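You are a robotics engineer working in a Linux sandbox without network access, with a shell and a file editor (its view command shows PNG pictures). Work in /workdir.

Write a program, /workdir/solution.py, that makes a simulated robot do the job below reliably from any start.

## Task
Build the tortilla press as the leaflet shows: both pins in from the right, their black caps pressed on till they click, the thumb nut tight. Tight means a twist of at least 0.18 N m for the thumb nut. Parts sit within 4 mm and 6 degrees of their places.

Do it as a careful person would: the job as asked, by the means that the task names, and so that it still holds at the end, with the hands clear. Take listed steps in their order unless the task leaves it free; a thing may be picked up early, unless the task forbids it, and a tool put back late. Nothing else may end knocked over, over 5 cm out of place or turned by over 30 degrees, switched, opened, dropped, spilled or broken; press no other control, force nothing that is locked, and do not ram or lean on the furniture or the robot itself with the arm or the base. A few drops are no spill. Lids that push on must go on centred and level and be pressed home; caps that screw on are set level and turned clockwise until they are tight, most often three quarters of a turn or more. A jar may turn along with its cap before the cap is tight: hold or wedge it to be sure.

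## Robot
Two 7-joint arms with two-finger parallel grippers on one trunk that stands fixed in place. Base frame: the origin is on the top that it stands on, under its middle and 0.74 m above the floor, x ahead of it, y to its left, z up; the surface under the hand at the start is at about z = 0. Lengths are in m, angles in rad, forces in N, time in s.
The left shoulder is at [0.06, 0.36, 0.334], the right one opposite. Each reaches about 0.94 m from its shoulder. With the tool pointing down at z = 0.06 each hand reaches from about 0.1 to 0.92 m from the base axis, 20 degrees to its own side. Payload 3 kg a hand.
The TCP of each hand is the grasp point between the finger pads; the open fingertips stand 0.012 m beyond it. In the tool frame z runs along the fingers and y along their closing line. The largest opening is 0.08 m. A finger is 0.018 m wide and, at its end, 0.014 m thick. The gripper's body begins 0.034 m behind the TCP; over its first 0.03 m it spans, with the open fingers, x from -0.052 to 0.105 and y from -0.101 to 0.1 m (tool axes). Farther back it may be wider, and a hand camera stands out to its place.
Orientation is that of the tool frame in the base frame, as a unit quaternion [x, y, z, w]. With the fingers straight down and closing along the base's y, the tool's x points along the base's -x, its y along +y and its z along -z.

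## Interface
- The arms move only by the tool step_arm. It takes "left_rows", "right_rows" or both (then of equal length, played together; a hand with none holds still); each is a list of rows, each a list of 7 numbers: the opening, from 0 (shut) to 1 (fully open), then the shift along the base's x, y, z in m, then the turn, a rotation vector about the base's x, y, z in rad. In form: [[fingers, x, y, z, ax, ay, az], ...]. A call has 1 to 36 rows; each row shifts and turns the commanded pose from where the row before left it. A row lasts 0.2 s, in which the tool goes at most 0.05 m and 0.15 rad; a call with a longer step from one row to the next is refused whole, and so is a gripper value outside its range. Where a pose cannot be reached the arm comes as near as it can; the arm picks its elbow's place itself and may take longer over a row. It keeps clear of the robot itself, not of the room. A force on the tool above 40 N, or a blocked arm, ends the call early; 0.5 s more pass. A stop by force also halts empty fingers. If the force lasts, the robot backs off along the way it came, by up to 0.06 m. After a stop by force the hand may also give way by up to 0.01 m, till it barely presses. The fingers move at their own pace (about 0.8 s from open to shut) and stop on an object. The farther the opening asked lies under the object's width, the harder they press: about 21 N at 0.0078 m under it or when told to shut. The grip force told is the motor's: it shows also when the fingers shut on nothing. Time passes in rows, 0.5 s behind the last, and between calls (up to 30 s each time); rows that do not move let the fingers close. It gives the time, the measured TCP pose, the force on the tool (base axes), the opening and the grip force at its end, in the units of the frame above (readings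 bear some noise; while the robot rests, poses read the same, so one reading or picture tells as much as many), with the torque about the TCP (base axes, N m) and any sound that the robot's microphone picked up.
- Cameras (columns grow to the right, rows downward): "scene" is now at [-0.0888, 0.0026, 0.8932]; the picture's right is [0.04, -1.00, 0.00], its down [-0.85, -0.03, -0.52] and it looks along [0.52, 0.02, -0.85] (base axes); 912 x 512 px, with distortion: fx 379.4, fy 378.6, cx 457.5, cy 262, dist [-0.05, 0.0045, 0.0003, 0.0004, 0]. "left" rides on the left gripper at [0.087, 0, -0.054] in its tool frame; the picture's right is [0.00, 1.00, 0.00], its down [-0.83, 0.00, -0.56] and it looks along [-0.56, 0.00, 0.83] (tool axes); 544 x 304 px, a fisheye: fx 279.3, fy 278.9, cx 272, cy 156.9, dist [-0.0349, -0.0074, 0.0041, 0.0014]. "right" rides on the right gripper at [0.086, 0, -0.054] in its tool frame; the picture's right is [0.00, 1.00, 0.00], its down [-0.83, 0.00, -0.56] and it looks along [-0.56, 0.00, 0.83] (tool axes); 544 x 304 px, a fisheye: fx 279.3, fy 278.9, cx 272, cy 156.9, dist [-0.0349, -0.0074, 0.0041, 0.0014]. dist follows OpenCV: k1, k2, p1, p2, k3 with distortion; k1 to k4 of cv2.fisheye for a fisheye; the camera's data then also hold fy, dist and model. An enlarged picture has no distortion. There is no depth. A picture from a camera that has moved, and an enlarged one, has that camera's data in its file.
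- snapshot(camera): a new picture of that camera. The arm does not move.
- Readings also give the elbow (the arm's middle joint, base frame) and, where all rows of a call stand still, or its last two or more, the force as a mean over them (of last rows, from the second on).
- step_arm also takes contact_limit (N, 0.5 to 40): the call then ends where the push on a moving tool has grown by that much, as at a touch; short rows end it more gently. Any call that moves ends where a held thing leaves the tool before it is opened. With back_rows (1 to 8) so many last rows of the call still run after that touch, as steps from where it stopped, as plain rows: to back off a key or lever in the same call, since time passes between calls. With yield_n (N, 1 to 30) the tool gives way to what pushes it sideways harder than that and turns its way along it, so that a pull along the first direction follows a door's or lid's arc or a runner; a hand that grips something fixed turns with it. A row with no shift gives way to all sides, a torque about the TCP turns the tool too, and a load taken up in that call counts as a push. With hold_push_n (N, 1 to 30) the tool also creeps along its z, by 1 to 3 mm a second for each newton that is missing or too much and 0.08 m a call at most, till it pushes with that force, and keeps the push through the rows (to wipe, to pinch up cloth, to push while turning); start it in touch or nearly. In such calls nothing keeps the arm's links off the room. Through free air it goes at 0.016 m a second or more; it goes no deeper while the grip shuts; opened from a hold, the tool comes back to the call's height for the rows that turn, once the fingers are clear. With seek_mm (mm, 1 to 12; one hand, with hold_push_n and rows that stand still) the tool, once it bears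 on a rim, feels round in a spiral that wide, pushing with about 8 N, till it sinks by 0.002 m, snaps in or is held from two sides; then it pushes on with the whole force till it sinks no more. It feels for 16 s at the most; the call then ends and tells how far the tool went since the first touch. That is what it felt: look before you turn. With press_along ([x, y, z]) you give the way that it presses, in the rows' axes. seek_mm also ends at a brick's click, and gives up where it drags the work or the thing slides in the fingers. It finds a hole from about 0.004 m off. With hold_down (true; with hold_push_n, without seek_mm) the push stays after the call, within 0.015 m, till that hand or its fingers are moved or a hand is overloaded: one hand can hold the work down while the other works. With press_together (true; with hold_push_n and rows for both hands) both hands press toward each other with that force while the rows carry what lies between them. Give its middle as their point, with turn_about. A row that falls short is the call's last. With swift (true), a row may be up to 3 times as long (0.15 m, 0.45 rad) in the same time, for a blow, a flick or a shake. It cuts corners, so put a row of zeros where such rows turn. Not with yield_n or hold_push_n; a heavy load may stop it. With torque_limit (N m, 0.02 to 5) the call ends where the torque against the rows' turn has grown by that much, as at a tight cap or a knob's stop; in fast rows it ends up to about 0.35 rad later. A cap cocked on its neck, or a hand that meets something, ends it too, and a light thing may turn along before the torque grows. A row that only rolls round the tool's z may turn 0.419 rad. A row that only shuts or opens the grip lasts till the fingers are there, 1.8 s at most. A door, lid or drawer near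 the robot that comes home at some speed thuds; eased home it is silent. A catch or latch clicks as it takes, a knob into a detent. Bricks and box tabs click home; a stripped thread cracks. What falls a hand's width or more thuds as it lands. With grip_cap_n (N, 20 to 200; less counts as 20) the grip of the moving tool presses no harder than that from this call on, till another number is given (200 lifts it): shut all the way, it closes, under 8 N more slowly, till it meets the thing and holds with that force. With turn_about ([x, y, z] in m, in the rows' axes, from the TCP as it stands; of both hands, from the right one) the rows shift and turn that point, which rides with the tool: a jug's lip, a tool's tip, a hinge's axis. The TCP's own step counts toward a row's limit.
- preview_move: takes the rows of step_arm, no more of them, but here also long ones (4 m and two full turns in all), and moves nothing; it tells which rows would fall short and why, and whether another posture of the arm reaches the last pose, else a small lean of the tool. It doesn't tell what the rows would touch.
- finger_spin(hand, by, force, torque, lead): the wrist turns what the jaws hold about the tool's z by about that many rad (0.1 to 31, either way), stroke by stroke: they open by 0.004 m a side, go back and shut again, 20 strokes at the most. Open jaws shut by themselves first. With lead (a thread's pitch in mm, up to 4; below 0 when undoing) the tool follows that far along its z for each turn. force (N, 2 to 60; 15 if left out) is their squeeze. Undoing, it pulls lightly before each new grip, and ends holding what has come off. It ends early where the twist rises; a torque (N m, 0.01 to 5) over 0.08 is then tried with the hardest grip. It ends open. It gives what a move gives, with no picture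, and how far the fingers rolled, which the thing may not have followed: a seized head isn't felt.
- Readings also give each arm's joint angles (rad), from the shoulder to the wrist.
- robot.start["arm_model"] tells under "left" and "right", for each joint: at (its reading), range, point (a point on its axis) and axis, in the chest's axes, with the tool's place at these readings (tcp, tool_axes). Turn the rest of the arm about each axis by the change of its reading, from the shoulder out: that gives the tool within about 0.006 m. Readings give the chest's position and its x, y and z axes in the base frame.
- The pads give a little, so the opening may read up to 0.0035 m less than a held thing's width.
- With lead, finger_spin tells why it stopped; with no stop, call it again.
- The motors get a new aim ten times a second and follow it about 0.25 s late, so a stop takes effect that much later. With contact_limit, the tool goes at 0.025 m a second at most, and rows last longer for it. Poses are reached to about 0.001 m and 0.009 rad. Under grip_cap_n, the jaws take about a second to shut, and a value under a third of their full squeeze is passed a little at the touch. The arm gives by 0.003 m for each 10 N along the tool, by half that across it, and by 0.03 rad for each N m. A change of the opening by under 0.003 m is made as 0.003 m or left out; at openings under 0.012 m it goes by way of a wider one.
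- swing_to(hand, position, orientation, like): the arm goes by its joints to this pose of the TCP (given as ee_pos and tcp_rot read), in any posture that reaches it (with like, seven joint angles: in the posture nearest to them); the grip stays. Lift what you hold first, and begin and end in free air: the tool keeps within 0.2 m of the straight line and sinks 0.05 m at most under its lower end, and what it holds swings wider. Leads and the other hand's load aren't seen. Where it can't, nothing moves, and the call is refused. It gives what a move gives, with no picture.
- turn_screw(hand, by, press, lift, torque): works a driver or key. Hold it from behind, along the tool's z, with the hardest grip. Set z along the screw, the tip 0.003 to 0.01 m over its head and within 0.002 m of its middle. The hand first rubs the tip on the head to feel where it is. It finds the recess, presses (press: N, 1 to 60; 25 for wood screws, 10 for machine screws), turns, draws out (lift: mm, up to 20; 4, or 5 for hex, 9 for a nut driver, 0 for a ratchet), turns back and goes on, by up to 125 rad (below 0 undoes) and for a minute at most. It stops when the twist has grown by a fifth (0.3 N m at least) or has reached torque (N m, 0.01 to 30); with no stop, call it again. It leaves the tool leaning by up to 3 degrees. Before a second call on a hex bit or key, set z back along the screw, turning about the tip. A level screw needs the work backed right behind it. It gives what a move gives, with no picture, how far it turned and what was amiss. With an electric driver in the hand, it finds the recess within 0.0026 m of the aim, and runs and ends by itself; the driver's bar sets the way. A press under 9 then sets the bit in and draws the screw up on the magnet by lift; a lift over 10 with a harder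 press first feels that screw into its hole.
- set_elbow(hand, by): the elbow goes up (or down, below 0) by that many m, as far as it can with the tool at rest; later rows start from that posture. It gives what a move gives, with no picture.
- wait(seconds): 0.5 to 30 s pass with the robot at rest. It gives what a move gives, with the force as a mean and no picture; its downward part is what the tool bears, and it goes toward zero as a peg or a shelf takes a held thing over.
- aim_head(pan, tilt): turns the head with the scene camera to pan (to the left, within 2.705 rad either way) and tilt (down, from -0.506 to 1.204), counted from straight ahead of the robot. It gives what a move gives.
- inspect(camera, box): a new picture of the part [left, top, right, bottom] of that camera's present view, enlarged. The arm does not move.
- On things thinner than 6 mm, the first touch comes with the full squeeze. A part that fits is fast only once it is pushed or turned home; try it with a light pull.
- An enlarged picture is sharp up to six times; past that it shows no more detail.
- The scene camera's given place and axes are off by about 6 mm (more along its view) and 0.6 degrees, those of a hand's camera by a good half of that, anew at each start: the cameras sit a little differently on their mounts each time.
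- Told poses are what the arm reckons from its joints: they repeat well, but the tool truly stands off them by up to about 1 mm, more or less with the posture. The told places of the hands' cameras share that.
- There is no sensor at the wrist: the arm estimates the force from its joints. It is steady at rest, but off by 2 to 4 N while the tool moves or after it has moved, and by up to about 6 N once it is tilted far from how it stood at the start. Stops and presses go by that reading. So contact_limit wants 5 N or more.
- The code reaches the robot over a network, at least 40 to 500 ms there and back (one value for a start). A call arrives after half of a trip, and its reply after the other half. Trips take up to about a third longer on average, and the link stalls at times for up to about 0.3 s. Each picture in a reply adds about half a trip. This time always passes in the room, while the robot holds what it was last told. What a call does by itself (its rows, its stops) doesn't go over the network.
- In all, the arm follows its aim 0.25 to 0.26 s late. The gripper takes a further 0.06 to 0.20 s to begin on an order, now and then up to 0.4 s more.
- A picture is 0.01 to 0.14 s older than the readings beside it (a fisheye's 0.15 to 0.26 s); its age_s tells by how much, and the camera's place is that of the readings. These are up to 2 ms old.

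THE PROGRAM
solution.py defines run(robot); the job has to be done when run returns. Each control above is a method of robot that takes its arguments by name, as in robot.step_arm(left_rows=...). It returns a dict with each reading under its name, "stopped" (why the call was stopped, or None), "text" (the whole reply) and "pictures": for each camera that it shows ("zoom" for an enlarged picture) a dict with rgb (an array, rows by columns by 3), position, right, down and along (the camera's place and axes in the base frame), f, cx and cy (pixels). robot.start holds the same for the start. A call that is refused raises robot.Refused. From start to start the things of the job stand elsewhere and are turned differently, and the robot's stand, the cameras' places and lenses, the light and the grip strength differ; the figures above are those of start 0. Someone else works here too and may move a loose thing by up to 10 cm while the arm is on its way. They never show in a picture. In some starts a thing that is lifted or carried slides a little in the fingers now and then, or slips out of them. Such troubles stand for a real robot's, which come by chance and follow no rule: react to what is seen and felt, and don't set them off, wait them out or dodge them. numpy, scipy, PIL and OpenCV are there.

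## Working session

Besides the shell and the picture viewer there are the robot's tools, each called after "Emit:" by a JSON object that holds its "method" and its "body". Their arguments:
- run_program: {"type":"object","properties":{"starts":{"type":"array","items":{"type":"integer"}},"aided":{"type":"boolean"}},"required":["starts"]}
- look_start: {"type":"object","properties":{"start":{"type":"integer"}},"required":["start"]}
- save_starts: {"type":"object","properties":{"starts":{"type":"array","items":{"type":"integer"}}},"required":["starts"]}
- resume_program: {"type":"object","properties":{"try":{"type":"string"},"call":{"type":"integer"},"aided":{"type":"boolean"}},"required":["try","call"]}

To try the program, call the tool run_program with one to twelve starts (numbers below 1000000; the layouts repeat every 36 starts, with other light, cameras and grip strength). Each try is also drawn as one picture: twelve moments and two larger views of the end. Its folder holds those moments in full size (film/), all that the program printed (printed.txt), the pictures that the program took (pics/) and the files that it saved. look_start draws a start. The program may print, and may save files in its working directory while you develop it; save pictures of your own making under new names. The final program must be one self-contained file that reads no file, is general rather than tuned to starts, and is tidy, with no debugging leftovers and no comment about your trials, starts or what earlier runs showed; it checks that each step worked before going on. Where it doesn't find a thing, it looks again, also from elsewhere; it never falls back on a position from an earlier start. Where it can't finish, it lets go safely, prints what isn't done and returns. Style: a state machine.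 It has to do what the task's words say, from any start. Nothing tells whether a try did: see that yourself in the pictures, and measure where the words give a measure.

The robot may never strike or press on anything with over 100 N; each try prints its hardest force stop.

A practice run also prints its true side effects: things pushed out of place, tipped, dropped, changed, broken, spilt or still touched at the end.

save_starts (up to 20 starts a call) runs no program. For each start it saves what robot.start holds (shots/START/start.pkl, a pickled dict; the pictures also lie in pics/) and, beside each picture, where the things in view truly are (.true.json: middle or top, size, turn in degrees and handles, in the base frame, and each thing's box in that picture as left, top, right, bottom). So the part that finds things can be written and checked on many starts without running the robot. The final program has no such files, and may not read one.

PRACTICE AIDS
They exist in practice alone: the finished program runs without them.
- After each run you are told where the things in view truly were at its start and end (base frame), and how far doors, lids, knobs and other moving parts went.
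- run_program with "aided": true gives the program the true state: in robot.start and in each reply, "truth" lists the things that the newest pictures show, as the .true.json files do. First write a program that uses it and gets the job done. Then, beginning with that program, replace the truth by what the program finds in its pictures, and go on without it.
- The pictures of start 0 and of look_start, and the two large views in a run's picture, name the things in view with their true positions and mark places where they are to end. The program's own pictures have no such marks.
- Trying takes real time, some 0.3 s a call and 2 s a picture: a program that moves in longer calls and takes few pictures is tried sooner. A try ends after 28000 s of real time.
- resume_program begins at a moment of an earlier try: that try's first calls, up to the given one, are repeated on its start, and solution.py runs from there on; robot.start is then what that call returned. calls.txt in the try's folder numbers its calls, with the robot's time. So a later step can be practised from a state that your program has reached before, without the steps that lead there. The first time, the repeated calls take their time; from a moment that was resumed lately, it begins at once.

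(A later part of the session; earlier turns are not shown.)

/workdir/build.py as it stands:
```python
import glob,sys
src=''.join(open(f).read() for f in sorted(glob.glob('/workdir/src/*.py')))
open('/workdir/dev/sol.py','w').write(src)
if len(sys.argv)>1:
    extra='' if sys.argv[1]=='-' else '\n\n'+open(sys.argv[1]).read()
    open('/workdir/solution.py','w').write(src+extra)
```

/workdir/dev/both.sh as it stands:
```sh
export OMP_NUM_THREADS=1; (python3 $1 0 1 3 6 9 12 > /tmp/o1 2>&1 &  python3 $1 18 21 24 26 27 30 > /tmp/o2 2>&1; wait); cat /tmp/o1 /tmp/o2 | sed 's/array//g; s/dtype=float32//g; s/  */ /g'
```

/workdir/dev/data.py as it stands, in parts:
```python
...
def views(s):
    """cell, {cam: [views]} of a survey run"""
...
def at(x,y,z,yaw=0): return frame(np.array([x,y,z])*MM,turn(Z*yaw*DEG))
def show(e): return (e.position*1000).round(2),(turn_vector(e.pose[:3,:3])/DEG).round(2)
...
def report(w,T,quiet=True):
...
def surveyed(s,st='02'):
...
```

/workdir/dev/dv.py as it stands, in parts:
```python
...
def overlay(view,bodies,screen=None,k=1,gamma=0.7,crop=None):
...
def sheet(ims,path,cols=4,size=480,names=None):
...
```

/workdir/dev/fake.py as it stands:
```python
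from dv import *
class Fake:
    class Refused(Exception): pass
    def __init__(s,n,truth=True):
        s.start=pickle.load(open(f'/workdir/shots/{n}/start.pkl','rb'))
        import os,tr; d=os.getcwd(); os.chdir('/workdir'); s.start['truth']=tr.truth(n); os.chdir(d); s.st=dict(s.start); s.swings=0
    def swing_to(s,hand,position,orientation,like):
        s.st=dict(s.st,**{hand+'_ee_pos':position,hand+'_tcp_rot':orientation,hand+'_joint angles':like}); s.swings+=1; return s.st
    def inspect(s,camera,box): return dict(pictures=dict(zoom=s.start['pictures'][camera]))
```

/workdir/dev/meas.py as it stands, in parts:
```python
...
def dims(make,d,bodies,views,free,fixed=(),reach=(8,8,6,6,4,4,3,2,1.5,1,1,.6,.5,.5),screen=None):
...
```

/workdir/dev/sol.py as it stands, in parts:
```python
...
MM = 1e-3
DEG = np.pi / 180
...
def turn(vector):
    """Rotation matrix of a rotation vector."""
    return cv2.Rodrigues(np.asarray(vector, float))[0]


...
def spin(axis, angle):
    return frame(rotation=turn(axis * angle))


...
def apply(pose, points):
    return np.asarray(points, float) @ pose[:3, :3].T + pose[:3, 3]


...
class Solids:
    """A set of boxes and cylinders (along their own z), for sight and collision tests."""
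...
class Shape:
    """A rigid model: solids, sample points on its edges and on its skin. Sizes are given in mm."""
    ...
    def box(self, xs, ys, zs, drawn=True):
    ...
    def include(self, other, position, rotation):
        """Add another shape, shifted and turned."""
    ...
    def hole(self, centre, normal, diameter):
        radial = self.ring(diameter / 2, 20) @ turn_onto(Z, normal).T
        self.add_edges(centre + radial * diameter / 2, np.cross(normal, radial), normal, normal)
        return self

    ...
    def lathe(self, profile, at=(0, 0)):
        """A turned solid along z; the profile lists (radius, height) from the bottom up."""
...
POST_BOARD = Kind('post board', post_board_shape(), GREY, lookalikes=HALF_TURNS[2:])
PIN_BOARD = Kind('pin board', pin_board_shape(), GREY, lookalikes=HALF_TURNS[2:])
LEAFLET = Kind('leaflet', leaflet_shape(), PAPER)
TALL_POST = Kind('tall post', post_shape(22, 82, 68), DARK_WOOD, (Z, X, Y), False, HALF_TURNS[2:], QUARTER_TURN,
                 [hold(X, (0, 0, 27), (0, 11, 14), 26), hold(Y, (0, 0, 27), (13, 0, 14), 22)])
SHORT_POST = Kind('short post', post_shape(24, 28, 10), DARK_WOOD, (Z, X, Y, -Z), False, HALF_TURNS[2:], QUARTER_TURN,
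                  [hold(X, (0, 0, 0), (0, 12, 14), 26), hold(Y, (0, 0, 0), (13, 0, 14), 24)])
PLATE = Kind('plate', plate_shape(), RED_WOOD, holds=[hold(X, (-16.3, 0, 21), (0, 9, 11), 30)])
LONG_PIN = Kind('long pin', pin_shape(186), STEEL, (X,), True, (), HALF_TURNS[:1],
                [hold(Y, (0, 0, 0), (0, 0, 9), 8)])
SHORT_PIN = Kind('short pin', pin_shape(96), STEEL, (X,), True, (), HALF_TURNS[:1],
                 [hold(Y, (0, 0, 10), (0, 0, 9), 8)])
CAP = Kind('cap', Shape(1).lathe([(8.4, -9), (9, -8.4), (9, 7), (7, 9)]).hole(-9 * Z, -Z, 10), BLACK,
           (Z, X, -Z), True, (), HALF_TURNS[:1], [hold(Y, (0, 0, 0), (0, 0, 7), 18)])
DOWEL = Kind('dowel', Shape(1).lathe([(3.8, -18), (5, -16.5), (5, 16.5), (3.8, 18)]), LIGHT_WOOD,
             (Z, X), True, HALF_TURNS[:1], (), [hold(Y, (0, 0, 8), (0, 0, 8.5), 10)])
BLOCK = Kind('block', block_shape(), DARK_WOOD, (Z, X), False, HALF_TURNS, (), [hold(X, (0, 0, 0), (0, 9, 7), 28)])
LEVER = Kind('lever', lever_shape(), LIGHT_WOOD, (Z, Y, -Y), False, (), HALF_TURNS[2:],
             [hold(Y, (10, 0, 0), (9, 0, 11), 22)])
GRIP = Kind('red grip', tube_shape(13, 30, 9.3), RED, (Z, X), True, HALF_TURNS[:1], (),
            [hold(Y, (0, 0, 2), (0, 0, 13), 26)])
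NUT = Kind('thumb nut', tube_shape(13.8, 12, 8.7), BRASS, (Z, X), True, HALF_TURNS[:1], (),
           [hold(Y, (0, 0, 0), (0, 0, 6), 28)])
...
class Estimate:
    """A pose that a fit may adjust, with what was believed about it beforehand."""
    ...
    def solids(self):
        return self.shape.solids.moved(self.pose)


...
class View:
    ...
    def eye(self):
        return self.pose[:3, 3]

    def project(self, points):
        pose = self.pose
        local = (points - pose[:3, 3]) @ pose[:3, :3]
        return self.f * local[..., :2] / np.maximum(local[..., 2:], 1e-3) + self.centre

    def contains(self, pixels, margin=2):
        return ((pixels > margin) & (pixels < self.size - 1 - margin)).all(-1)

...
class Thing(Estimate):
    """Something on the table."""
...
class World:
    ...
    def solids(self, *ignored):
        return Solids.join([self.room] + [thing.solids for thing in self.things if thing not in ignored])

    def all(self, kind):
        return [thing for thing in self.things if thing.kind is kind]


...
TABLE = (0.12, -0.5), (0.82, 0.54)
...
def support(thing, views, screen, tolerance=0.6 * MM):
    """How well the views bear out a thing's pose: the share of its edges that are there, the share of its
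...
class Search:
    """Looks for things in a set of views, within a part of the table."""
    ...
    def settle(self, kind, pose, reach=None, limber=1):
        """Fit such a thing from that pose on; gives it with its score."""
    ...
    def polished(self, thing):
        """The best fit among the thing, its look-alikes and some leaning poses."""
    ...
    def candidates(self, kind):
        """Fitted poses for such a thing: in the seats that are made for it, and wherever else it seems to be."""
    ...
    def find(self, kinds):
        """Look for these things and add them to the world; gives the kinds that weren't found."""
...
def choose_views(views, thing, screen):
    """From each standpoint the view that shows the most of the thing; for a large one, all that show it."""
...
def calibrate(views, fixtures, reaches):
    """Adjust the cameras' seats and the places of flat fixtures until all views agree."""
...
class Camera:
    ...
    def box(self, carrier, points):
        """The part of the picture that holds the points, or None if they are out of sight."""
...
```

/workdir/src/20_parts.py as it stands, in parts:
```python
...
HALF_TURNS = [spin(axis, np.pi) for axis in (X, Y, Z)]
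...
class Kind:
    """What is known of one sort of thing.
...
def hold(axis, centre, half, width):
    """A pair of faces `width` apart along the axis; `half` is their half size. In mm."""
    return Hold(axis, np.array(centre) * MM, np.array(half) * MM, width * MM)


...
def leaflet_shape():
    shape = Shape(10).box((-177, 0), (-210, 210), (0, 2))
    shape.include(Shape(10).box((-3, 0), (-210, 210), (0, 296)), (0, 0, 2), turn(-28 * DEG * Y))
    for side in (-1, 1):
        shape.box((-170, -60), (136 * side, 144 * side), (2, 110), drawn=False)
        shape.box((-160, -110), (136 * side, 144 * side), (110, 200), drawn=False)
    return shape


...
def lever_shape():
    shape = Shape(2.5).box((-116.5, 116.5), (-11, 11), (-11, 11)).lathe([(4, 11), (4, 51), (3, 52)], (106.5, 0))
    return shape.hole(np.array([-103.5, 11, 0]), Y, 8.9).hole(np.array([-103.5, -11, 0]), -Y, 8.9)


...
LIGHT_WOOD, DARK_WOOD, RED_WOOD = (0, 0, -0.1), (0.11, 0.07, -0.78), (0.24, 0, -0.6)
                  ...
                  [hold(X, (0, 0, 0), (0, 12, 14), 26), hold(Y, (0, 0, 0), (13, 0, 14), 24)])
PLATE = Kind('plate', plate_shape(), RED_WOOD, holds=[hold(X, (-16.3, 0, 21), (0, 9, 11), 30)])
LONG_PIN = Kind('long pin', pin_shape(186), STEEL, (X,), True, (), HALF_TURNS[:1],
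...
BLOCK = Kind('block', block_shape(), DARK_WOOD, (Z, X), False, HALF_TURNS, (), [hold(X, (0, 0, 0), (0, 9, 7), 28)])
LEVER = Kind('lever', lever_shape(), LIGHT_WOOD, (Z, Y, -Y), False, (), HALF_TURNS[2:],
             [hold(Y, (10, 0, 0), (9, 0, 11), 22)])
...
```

```bash
cd /workdir/dev; cat >> data.py <<'E'
PARTS=[LONG_PIN,SHORT_PIN,TALL_POST,TALL_POST,PLATE,LEVER,BLOCK,GRIP,NUT,SHORT_POST,SHORT_POST,CAP,CAP,DOWEL,DOWEL]
def boards(s,st='02'):
    cell,V,T,b=surveyed(s,st); w=cell.world
    m=Search(w,V,*TABLE).find([PIN_BOARD,POST_BOARD])
    calibrate(V,w.things,[3,2,1.5,1])
    return cell,V,T,m
E
cat > t12.py <<'E'
from data import *
for s in map(int,sys.argv[1:]):
    t0=time.time(); cell,V,T,m=boards(s); w=cell.world; t1=time.time()
    S=Search(w,V,*TABLE)
    m+=S.find([LEAFLET]); t2=time.time()
    m+=S.find(PARTS)
    print('t %.0f %.0f %.0f'%(t1-t0,t2-t1,time.time()-t2),'missing',[k.name for k in m],[(t.position*1000).round() for t in w.all(LEAFLET)])
    for l in report(w,T): print('    ',l)
E
sh both.sh t12.py
```

```text
0 [0.88, 0.78, 0.73, 0.72, 0.73] t 16 3 29 missing ['leaflet'] []
 cap 0.82 at [ 715. -198. 12.] d=[-0.1 -0.9 -0.1] tilt 8/22
 plate 0.57 at [ 493. -306. 18.] d=[ -4.5 -30.6 1.5] tilt 5/0
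1 [0.9, 0.79, 0.72, 0.73, 0.74] t 14 3 29 missing ['leaflet'] []
 red grip 0.84 at [205. 275. 15.] d=[1.5 3. 0.3] tilt 1/0
 thumb nut 0.93 at [342. 400. 13.] d=[2.5 1.9 0.9] tilt 0/0
3 [0.88, 0.77, 0.73, 0.71, 0.7] t 15 4 34 missing ['leaflet'] []
6 [0.88, 0.78, 0.72, 0.72, 0.74] t 15 4 29 missing ['leaflet'] []
 dowel 0.61 at [209. 264. 19.] d=[-0.8 -0.1 0.8] tilt 1/0
9 [0.87, 0.77, 0.72, 0.71, 0.74] t 19 4 30 missing [] [([280., 23., 2.])]
 leaflet 0.51 at [280. 23. 2.] d=None tilt 0/None
12 [0.89, 0.78, 0.72, 0.73, 0.74] t 17 5 37 missing ['dowel'] [([281., 24., 1.])]
 leaflet 0.53 at [281. 24. 1.] d=None tilt 0/None
 lever 0.84 at [518. 153. 17.] d=[ 3.4 0.1 -0.1] tilt 0/0
18 [0.92, 0.78, 0.73, 0.72, 0.73] t 15 4 24 missing [] [([331., 24., 2.])]
 leaflet 0.55 at [331. 24. 2.] d=None tilt 0/None
21 [0.87, 0.78, 0.73, 0.72, 0.77] t 15 4 35 missing ['leaflet'] []
24 [0.86, 0.77, 0.71, 0.72, 0.75] t 14 3 36 missing ['leaflet', 'dowel'] []
 lever 0.82 at [530. 285. 18.] d=[ 21. 2.4 -20.2] tilt 89/0
 cap 0.81 at [ 656. -369. 11.] d=[ 1.4 -2.8 -1.2] tilt 14/21
26 [0.92, 0.78, 0.73, 0.7, 0.69] t 17 3 32 missing ['leaflet'] []
27 [0.87, 0.78, 0.73, 0.73, 0.73] t 19 3 28 missing ['leaflet'] []
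 pin board 0.61 at [490. 285. -1.] d=[-0.5 1.4 -1.4] tilt 0/0
 cap 0.76 at [ 650. -228. 15.] d=[ 1. -0.3 -0.3] tilt 168/0
30 [0.93, 0.79, 0.74, 0.73, 0.74] t 19 4 46 missing ['leaflet'] []
 lever 0.80 at [477. 223. 17.] d=[ 18.8 -18.3 -20.5] tilt 89/0
```

```bash
cd /workdir/dev; cat > t14.py <<'E'
from data import *
ims=[]
for s in (9,):
    cell,V,T,m=boards(s); w=cell.world
    S=Search(w,V,*TABLE); S.wanted=[LEAFLET]
    C=S.candidates(LEAFLET); print([(round(float(c.score),2),show(c)) for c in C])
    b=max(C,key=lambda c:c.score); b=S.polished(b)
    vs=choose_views(V,b,w.solids()); print([(v.cam,v.name,np.round(support(b,[v],w.solids(),MM),2)) for v in vs])
    sheet([overlay(v,[b],v.screen) for v in vs],'/workdir/v/a.png',3,520)
E
OMP_NUM_THREADS=1 python3 t14.py | sed 's/array//g; s/np.float64//g; s/  */ /g'
```

```text
9 [0.87, 0.77, 0.72, 0.71, 0.74] [(0.47, (([280.99, 22.77, 0.81]), ([-0.02, 0.21, 0.1 ]))), (0.2, (([253.68, 10.32, -0.74]), ([-0.01, -0.01, -8.49]))), (0.21, (([250.43, 38.1 , 1.03]), ([-0.01, 0. , 8.4 ]))), (0.29, (([298.25, 31.1 , -0.09]), ([0.01, 0.01, 5.77]))), (0.19, (([299.84, 0.36, -0.84]), ([ -0.01, -0. , -14.79]))), (0.18, (([324.26, 353.59, 1.83]), ([ 0.04, 0. , -179.54])))]
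[('scene', 'tile', ([0.6 , 0.89, 0.4 ])), ('scene', 'tile', ([0.64, 0.81, 0.95])), ('scene', 'tile', ([0.57, 0.7 , 0.4 ])), ('left', 'tile2', ([0.17, 0.62, 0.4 ])), ('right', 'tile2', ([0.32, 0.44, 0.28]))]
```

View /workdir/v/a.png

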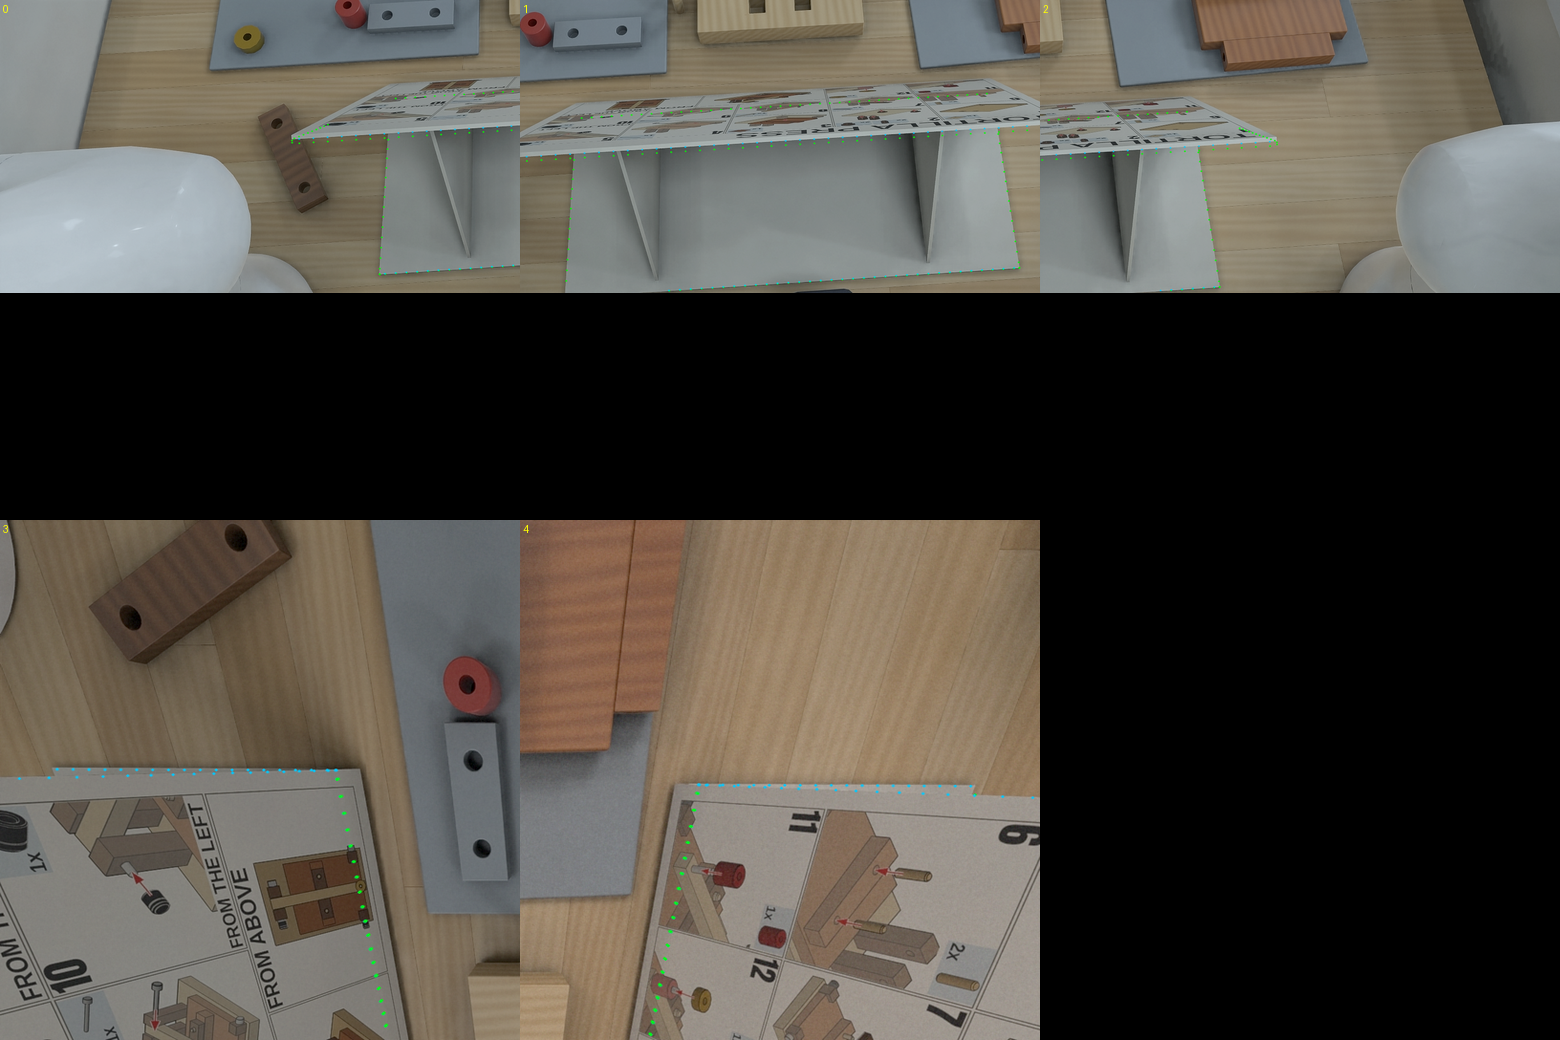

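```bash
cd /workdir/dev; cat meas.py; cat t10.py
```

```text
from dv import *
def load(run):
    L=pickle.load(open(f'/workdir/runs/{run}/log.pkl','rb')); m=Estimate(None,None,4*MM,0.5*DEG); st={}; V={}
    for l in L:
        key=tuple(np.round(l['pic']['position'],3))
        s=st.setdefault(key,Estimate(None,None,0.5*MM,0.03*DEG))
        V[l['name']]=View(l['pic'],m,s,Solids())
    return V,m,list(st.values())
def dims(make,d,bodies,views,free,fixed=(),reach=(8,8,6,6,4,4,3,2,1.5,1,1,.6,.5,.5),screen=None):
    keys=[k for k in d if k not in fixed]; nk=len(keys); est=bodies+free; n=nk+6*len(est); d0=dict(d)
    for r in reach:
        shape=make(d); shapes=[make({**d,k:d[k]+1e-3}) for k in keys]
        H=np.zeros((n,n)); g=np.zeros(n); H[:nk,:nk]=np.eye(nk)*0.2; res=[]
        for i,e in enumerate(est):
            s=slice(nk+6*i,nk+6*i+6); H[s,s]+=e.info*1e-6; g[s]+=e.info@step_between(e.pose,e.prior)*1e-3
        for b in bodies: b.shape=shape
        for b in bodies:
          for v in views:
            t=trace(v,b,Solids.join([screen or Solids()]+[o.solids for o in bodies if o is not b]))
            if len(t.points)<5: continue
            eye=apply(inverse(b.pose),v.eye); all0=shape.outline(eye)[0]
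            idx=np.argmin(np.linalg.norm(all0[None]-t.points[:,None],axis=2),axis=1)
            P=apply(b.pose,t.points); px=v.project(P); span=np.clip(r*MM*v.scale(P.mean(0)),2.5,70)
            off,s=find_edges(v,px,t.normals,span); w=s/(1+(off/(0.6*span))**2)**2/max(1,span*0.1)**2
            res+=list(np.abs(off[s>.5]))
            J=np.zeros((len(P),n))
            for j,sh in enumerate(shapes):
                a=sh.outline(eye)[0]
                if len(a)==len(all0): J[:,j]=((v.project(apply(b.pose,a[idx]))-px)*t.normals).sum(1)/1e-3
            for i,e in enumerate(est):
                if e not in (b,v.mount,v.stance): continue
                for j in range(6):
                    q=np.zeros(6); q[j]=1e-6; keep=e.pose; e.pose=nudged(keep,q)
                    J[:,nk+6*i+j]=((v.project(apply(b.pose,t.points))-px)*t.normals).sum(1)/1e-3; e.pose=keep
            H+=J.T@(J*w[:,None]); g+=J.T@(w*off)
        x=np.linalg.solve(H,g); sd=np.sqrt(np.diag(np.linalg.inv(H)))
        for j,k in enumerate(keys): d[k]+=x[j]
        for i,e in enumerate(est): e.pose=nudged(e.pose,x[nk+6*i:nk+6*i+6]*1e-3)
    print(' '.join(f'{k}={d[k]:.2f}({sd[j]:.2f})' for j,k in enumerate(keys)),'res px',np.median(res))
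    for b in bodies: b.shape=make(d); print('  pose',b.position*1000,turn_vector(b.pose[:3,:3])/DEG)
    return d
def base(d):
    s=Shape(2).box((-d['L'],d['L']),(-d['W'],d['W']),(0,32))
    for y in(-1,1):
        s.square_hole(np.array([d['xs'],y*d['ys'],32]),d['ws']); s.square_hole(np.array([d['xt'],y*d['yt'],32]),d['wt'])
    return s
def plate(d):
    s=Shape(2).box((d['x0'],d['x1']),(-d['W'],d['W']),(0,d['h'])).box((d['x1'],90),(-d['w'],d['w']),(0,d['h2'])).box((d['r0'],d['r1']),(-d['rw'],d['rw']),(d['h'],d['H']))
    for y in(-1,1):
        s.hole(np.array([d['dx'],y*d['dy'],d['H']]),Z,d['dd']); s.hole(np.array([d['hx'],y*d['w'],d['hz']]),Y*y,d['hd'])
    return s
def tall(d):
    s=Shape(1.5).box((-d['a'],d['a']),(-d['b'],d['b']),(0,d['H']))
    for y in(-1,1): s.hole(np.array([0,y*d['b'],d['hz']]),Y*y,d['hd'])
    return s
def at(x,y,z,yaw=0): return frame(np.array([x,y,z])*MM,turn(Z*yaw*DEG))
if __name__=='__main__':
    V,m,st=load('007_start5')
    vs=[v for n,v in V.items() if 'base' in n]
    b=Estimate(frame([0.48,0.024,0]),None,0.5*MM,0.1*DEG)
    dims(base,dict(L=125,W=85,xs=103,ys=68,ws=17,xt=-98,yt=23,wt=17),[b],vs,[m]+st[-3:],fixed=('L','W'))
    print(m.position*1000,turn_vector(m.pose[:3,:3])/DEG,[s.position*1000 for s in st[-3:]])
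    ims=[overlay(v,[b]) for v in vs[:8:2]]
    m.believe(0.5*MM,0.05*DEG)
    vs=[v for n,v in V.items() if 'plate' in n]
    b=Estimate(at(430,-259,6,-3),None,0.5*MM,0.3*DEG)
    dims(plate,dict(x0=-90,x1=65,W=75,h=20,h2=20,w=54,r0=-29,r1=-1,rw=70,H=42,dx=-15,dy=38,dd=10.4,hx=79,hz=10,hd=9),[b],vs,[m]+st[:4])
    ims+=[overlay(vs[i],[b]) for i in(0,3,10,13)]
    vs=[v for n,v in V.items() if 'tall' in n]
    bs=[Estimate(at(573,-238,26,-3),None,0.5*MM,0.5*DEG),Estimate(at(576,-178,26,-3),None,0.5*MM,0.5*DEG)]
    dims(tall,dict(a=13,b=11,H=82,hz=68,hd=9),bs,vs,[m]+st[4:8])
    ims+=[overlay(vs[i],bs) for i in(0,2,4,6)]
    sheet(ims,'/workdir/v/a.png',size=420)
from data import *
from meas import dims
def leaflet(d):
    s=Shape(8).box((-d['D'],d['f']),(-d['w'],d['w']),(0,2))
    return s.include(Shape(8).box((-d['t'],0),(-d['W'],d['W']),(0,d['L'])),(0,0,2),turn(-Y*d['a']*DEG))
def pinboard(d):
    s=Shape(4).box((-165,165),(-140,140),(0,6)).box((d['x0'],d['x1']),(d['y0'],d['y1']),(6,d['h']))
    for k in('ya','yb'): s.hole(np.array([d['hx'],d[k],d['h']]),Z,d['hd'])
    return s
def postboard(d):
    s=Shape(4).box((-165,165),(-130,130),(0,6)).box((d['x0'],d['x1']),(-d['y'],d['y']),(6,26))
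    for k in(-1,1): s.square_hole(np.array([d['hx'],-60+k*d['p'],26]),d['w'])
    return s
ims=[]
for s,yaw,pb in((0,0,(540,-226,0)),(1,0,(490,-247,2)),(30,0,(478,-221,0))):
    cell,V,T,b=calibrated(s); bx=b.position[0]*1000
    vs=[v for v in V if v.cam=='scene' and(v.name=='leaflet' or V.index(v)<3)]
    vh=[v for v in V if v.cam!='scene' and(v.contains(v.project(np.array([[bx-180,230,0],[bx-180,-190,0]])*MM)).any())]
    e=Estimate(at(bx-180,24,0,yaw),None,(20*MM,20*MM,.1*MM),(1e-4,1e-4,3*DEG))
    d=dims(leaflet,dict(D=190,f=0,w=210,W=210,L=297,a=28,t=3),[e],vs+vh,[],reach=(40,30,30,20,20,14,10,8,6,4,3,2,1.5,1),fixed=('f',))
    if s<2: ims+=[overlay(v,[e]) for v in [vs[-1]]+vh[:2]]
    e=Estimate(at(bx+10,284,0),None,(3*MM,3*MM,.1*MM),(1e-4,1e-4,1*DEG))
    dims(pinboard,dict(x0=-135,x1=-105,y0=-115,y1=-25,h=18,hx=-120,ya=-45,yb=-95,hd=11),[e],[v for v in V if v.cam!='right' and 'tile' in v.name],[],reach=(4,3,2,1.5,1,1))
    e=Estimate(at(pb[0],pb[1],0,pb[2]),None,(3*MM,3*MM,.1*MM),(1e-4,1e-4,1*DEG))
    dims(postboard,dict(x0=60,x1=100,y=115,hx=80,p=30,w=18.5),[e],[v for v in V if v.cam!='left' and 'tile' in v.name],[],reach=(4,3,2,1.5,1,1))
sheet(ims,'/workdir/v/a.png',cols=3,size=560)
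```

```bash
cd /workdir/dev; cat > t14.py <<'E'
from data import *
from meas import dims
def leaflet(d):
    s=Shape(8).box((-d['D'],-20),(-d['w'],d['w']),(0,2))
    return s.include(Shape(8).box((-d['t'],0),(-d['W'],d['W']),(0,d['L'])),(0,0,2),turn(-Y*d['a']*DEG))
ims=[]
for s in (9,12):
    cell,V,T,m=boards(s,'0123'); w=cell.world
    V2=views(s)[1]
    e=Estimate(at(295,23,0),None,(20*MM,20*MM,.1*MM),(1e-4,1e-4,3*DEG)); e.shape=LEAFLET.shape; e.kind=LEAFLET
    vs=[v for v in V if v.contains(v.project(apply(e.pose,LEAFLET.shape.core))).mean()>.1]
    d=dims(leaflet,dict(D=191,w=210,W=210,L=297,a=30,t=3),[e],vs,[],reach=(8,6,6,4,4,3,2,1.5,1),fixed=('t',))
    ims+=[overlay(v,[e],v.screen) for v in vs[:1]+vs[3:5]]
sheet(ims,'/workdir/v/a.png',3,450)
E
OMP_NUM_THREADS=1 python3 t14.py | sed 's/array//g; s/np.float64//g; s/  */ /g'
```

```text
9 [0.87, 0.77, 0.75, 0.72, 0.72, 0.71, None, 0.74, 0.7] D=191.26(0.08) w=210.74(0.05) W=211.14(0.05) L=300.97(0.86) a=30.12(0.03) res px 0.39534202218055725
 pose [294.845 23.145 0.381] [-0.001 0. 0.174]
12 [0.89, 0.78, 0.74, 0.72, 0.73, 0.73, 0.72, 0.74, 0.7] D=191.90(0.07) w=210.38(0.05) W=210.75(0.05) L=306.26(0.45) a=29.67(0.15) res px 0.34715181589126587
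 pose [295.675 23.41 0.67 ] [0.002 0.004 0.334]
```

View /workdir/v/a.png

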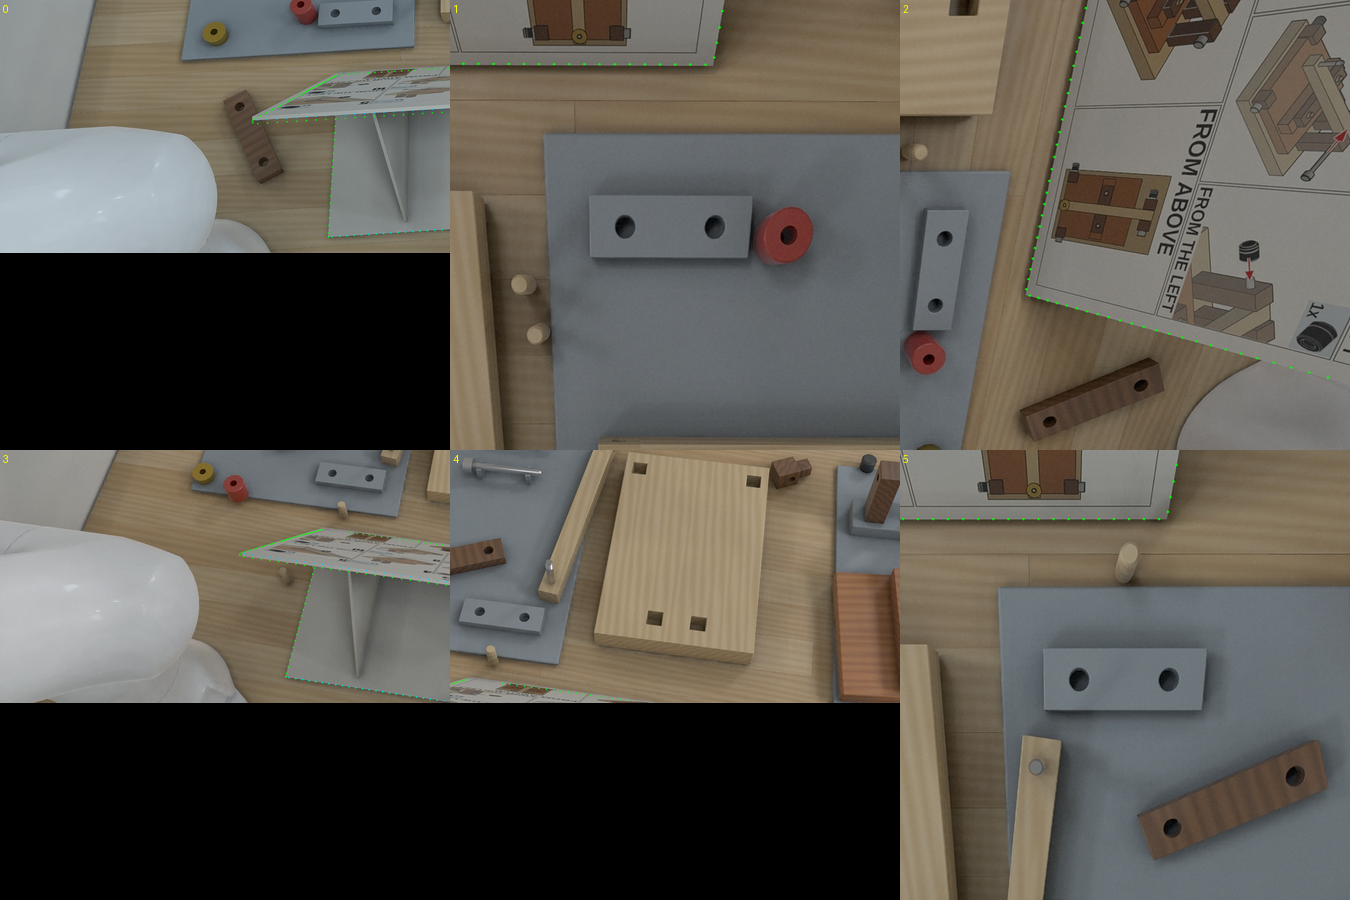

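```bash
cd /workdir && python3 - <<'E'
p='src/20_parts.py'; s=open(p).read()
s=s.replace('''    shape = Shape(10).box((-177, 0), (-210, 210), (0, 2))
    shape.include(Shape(10).box((-3, 0), (-210, 210), (0, 296)), (0, 0, 2), turn(-28 * DEG * Y))
    for side in (-1, 1):
        shape.box((-170, -60), (136 * side, 144 * side), (2, 110), drawn=False)
        shape.box((-160, -110), (136 * side, 144 * side), (110, 200), drawn=False)
''','''    shape = Shape(10).box((-191, 0), (-210.5, 210.5), (0, 2))
    shape.include(Shape(10).box((-3, 0), (-210.5, 210.5), (0, 296)), (0, 0, 2), turn(-30 * DEG * Y))
    for side in (-1, 1):
        shape.box((-185, -70), (136 * side, 144 * side), (2, 110), drawn=False)
        shape.box((-170, -120), (136 * side, 144 * side), (110, 200), drawn=False)
''')
s=s.replace('''    shape = Shape(2.5).box((-116.5, 116.5), (-11, 11), (-11, 11)).lathe([(4, 11), (4, 51), (3, 52)], (106.5, 0))
''','''    shape = Shape(4).box((-116.5, 116.5), (-11, 11), (-11, 11))
    shape.spacing = 1
    shape.lathe([(4, 11), (4, 51), (3, 52)], (106.5, 0))
''')
s=s.replace("LEVER = Kind('lever', lever_shape(), LIGHT_WOOD, (Z, Y, -Y), False, (), HALF_TURNS[2:],","LEVER = Kind('lever', lever_shape(), LIGHT_WOOD, (Z,), False, (),\n             [end @ spin(X, roll * np.pi / 2) for end in (np.eye(4), HALF_TURNS[2]) for roll in (0, 1, -1)][1:],")
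s=s.replace("holds=[hold(X, (-16.3, 0, 21), (0, 9, 11), 30)])","holds=[hold(X, (-16.3, 0, 21), (0, 9, 11), 30)], step=6 * MM)")
open(p,'w').write(s)
E
python3 build.py; cd dev; cat > t12.py <<'E'
from data import *
for s in map(int,sys.argv[1:]):
    t0=time.time(); cell,V,T,m=boards(s); w=cell.world; t1=time.time()
    m+=Search(w,[v for v in V if v.cam=='scene'],(0.15,-0.15),(0.45,0.15)).find([LEAFLET]); t2=time.time()
    S=Search(w,V,*TABLE)
    m+=S.find(PARTS)
    print('t %.0f %.0f %.0f'%(t1-t0,t2-t1,time.time()-t2),'missing',[k.name for k in m],[(show(t),round(float(t.score),2)) for t in w.all(LEAFLET)])
    for l in report(w,T): print('    ',l)
E
sh both.sh t12.py
```

```text
0 [0.88, 0.78, 0.73, 0.72, 0.73] t 16 1 32 missing [] [((([350.64, -15.45, 1.43]), ([-0.01, -0.14, 1.35])), 0.64)]
 lever 0.77 at [549. 286. 17.] d=[-0.7 -3.8 -0.9] tilt 1/0
 cap 0.82 at [ 715. -198. 12.] d=[-0.1 -0.9 -0.1] tilt 8/22
 plate 0.59 at [ 494. -306. 17.] d=[ -4.1 -30.7 1.3] tilt 5/0
1 [0.9, 0.79, 0.72, 0.73, 0.74] t 15 1 30 missing [] [((([294.81, 16. , 1.89]), ([ 0. , 0.03, -0.92])), 0.58)]
 leaflet 0.58 at [295. 16. 2.] d=None tilt 0/None
 red grip 0.84 at [205. 275. 15.] d=[1.5 3. 0.3] tilt 1/0
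 thumb nut 0.93 at [342. 400. 13.] d=[2.5 1.9 0.9] tilt 0/0
3 [0.88, 0.77, 0.73, 0.71, 0.7] t 15 1 32 missing [] [((([294.01, 22.39, 4.06]), ([0.04, 0.07, 0.25])), 0.62)]
6 [0.88, 0.78, 0.72, 0.72, 0.74] t 18 1 36 missing [] [((([297.53, 24.03, 2.17]), ([ 0.03, -0.19, 0.13])), 0.85)]
 lever 0.77 at [500. 286. 17.] d=[ 0.2 -3.4 -0.3] tilt 0/0
 dowel 0.61 at [208. 264. 19.] d=[-1.7 -0.4 0.9] tilt 5/0
9 [0.87, 0.77, 0.72, 0.71, 0.74] t 20 1 42 missing [] [((([296.67, 23.05, 2.48]), ([ 0.01, -0.12, 0.18])), 0.67)]
 lever 0.78 at [499. 286. 17.] d=[-0.8 -3.4 -0.2] tilt 1/0
12 [0.89, 0.78, 0.72, 0.73, 0.74] t 18 1 47 missing ['dowel'] [((([295.27, 24.63, -1.45]), ([ 0. , -0.19, 0.25])), 0.55)]
 leaflet 0.55 at [295. 25. -1.] d=None tilt 0/None
 lever 0.81 at [518. 153. 17.] d=[ 3.3 0.1 -0.1] tilt 0/0
18 [0.92, 0.78, 0.73, 0.72, 0.73] t 15 1 30 missing [] [((([345.26, 24.31, 0.3 ]), ([ 0. , -0.21, -0.08])), 0.6)]
 leaflet 0.60 at [345. 24. 0.] d=None tilt 0/None
 lever 0.78 at [551. 286. 17.] d=[ 1.1 -3.9 -0.4] tilt 1/0
21 [0.87, 0.78, 0.73, 0.72, 0.77] t 15 1 31 missing ['leaflet'] []
 plate 0.61 at [ 392. -356. 17.] d=[-0.8 2.7 2.1] tilt 2/3
24 [0.86, 0.77, 0.71, 0.72, 0.75] t 15 1 35 missing ['leaflet', 'dowel'] []
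 lever 0.73 at [530. 285. 18.] d=[-19.7 -2.5 -20.7] tilt 91/0
 cap 0.81 at [ 656. -369. 11.] d=[ 1.4 -2.8 -1.2] tilt 14/21
26 [0.92, 0.78, 0.73, 0.7, 0.69] t 17 1 46 missing [] [((([297.22, 65.67, 3.87]), ([0. , 0.23, 1.19])), 0.6)]
 leaflet 0.60 at [297. 66. 4.] d=None tilt 0/None
 lever 0.78 at [500. 286. 17.] d=[ 0.3 -3.7 -0.8] tilt 1/0
27 [0.87, 0.78, 0.73, 0.73, 0.73] t 20 0 25 missing [] [((([296.56, 23.26, 4.17]), ([ 0.01, -0.07, 0.23])), 0.75)]
 pin board 0.61 at [490. 285. -1.] d=[-0.5 1.4 -1.4] tilt 0/0
 cap 0.76 at [ 650. -228. 15.] d=[ 1. -0.3 -0.3] tilt 168/0
30 [0.93, 0.79, 0.74, 0.73, 0.74] t 19 1 49 missing ['leaflet'] []
 lever 0.72 at [478. 228. 17.] d=[ -1.6 -12.2 -0.3] tilt 1/0
```

```bash
cd /workdir/dev; cat > t14.py <<'E'
from data import *
from meas import dims
ims=[]
def lever(d):
    s=Shape(2).box((-d['L'],d['L']),(-d['w'],d['w']),(-11,d['t'])); s.spacing=1; s.lathe([(d['r'],11),(d['r'],d['H']-1),(d['r']-1,d['H'])],(d['sx'],0))
    return s.hole(np.array([d['hx'],11,d['hz']]),Y,d['hd']).hole(np.array([d['hx'],-11,d['hz']]),-Y,d['hd'])
for s in (21,24,30,0):
    cell,V,T,m=boards(s); w=cell.world
    S=Search(w,[v for v in V if v.cam=='scene'],(0.15,-0.15),(0.45,0.15)); S.wanted=[LEAFLET]
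    C=S.candidates(LEAFLET); print([(round(float(c.score),2),show(c)) for c in C][:3])
    b=max(C,key=lambda c:c.score); b=S.polished(b)
    if s: ims+=[overlay(v,[b],v.screen) for v in V[:3]]
    if s in(0,21):
        e=Estimate(at(550 if s==0 else 500,290,17,90),None,3*MM,1*DEG)
        dims(lever,dict(L=116.5,w=11,t=11,r=4,H=52,sx=104,hx=-103.5,hz=0,hd=8.9),[e],[v for v in V if v.cam!='right'],[],reach=(4,3,2,2,1.5,1,1))
    if s==0:
        S=Search(w,V,*TABLE); S.wanted=[PLATE]; C=S.candidates(PLATE); print([(round(float(c.score),2),show(c)) for c in C][:5])
        b=Thing(PLATE,at(498,-276,16,[t['yaw'] for t in T if 'plate' in t['name']][0]-90)); b=S.settle(PLATE,b.pose); print(b.score,show(b))
        ims+=[overlay(v,[b],v.screen) for v in choose_views(V,b,Solids())[:3]]
sheet(ims,'/workdir/v/a.png',3,450)
E
OMP_NUM_THREADS=1 python3 t14.py | sed 's/array//g; s/np.float64//g; s/  */ /g'
```

```text
21 [0.87, 0.78, 0.73, 0.72, 0.77] [(0.31, (([300.5 , 36.45, -0.44]), ([-0. , 0.04, 2.46]))), (0.27, (([289.07, 41.98, -0.32]), ([0. , 0.04, 6.1 ]))), (0.21, (([250.24, 7.91, 0.53]), ([ 0.01, -0.01, 170.91])))]
L=116.81(0.06) w=11.00(0.02) t=10.59(0.10) r=3.81(0.03) H=52.04(0.20) sx=102.65(0.09) hx=-103.97(0.13) hz=0.38(0.19) hd=8.78(0.18) res px 0.1319548636674881
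 pose [499.681 290.01 17.632] [-0.482 -0.24 89.972]
24 [0.86, 0.77, 0.71, 0.72, 0.75] [(0.46, (([298.9, 33. , 1.1]), ([-0.01, 0.03, 2.42]))), (0.42, (([302.42, -16.68, -0.46]), ([-0. , -0.03, 0.52]))), (0.35, (([302.76, -49.5 , -0.7 ]), ([ 0. , -0.04, 0.44])))]
30 [0.93, 0.79, 0.74, 0.73, 0.74] [(0.43, (([288.64, 27.12, -0.04]), ([-0.01, 0.01, 1.59]))), (0.35, (([298.48, 15.04, 0.67]), ([ 0. , -0.01, -2.95]))), (0.32, (([290.12, -6.69, 0.61]), ([-0. , 0.01, 1.13])))]
0 [0.88, 0.78, 0.73, 0.72, 0.73] [(0.64, (([350.85, -15.41, 0.65]), ([-0.01, -0.11, 1.36]))), (0.55, (([350.83, -14.55, 0.71]), ([-0.04, 0.15, 1.82]))), (0.53, (([352.32, -58.07, -1.01]), ([-0. , -0.06, 1.36])))]
L=116.89(0.05) w=10.98(0.01) t=10.59(0.07) r=3.81(0.03) H=52.05(0.17) sx=102.70(0.07) hx=-104.19(0.09) hz=0.60(0.12) hd=8.70(0.12) res px 0.1253128945827484
 pose [549.357 289.69 17.023] [-0.588 -0.022 89.824]
[(0.0, (([ 497.8 , -273.38, 15.23]), ([ 3.41, -3.22, 87.99]))), (0.58, (([ 494. , -305.93, 16.9 ]), ([ 4.02, 3.86, -94.1 ]))), (0.39, (([ 510.44, -291.18, 16. ]), ([ 0.08, 6.38, 175.59]))), (0.38, (([ 453.67, -273.42, 17.96]), ([ 0.85, 0.32, 85.4 ]))), (0.33, (([ 490.1 , -347.76, 19.47]), ([ 2.95, -0.02, 84.96])))]
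0.8025713143937748 (([ 496.62, -276.85, 17.39]), ([ 0.43, 0.18, 85.68]))
```

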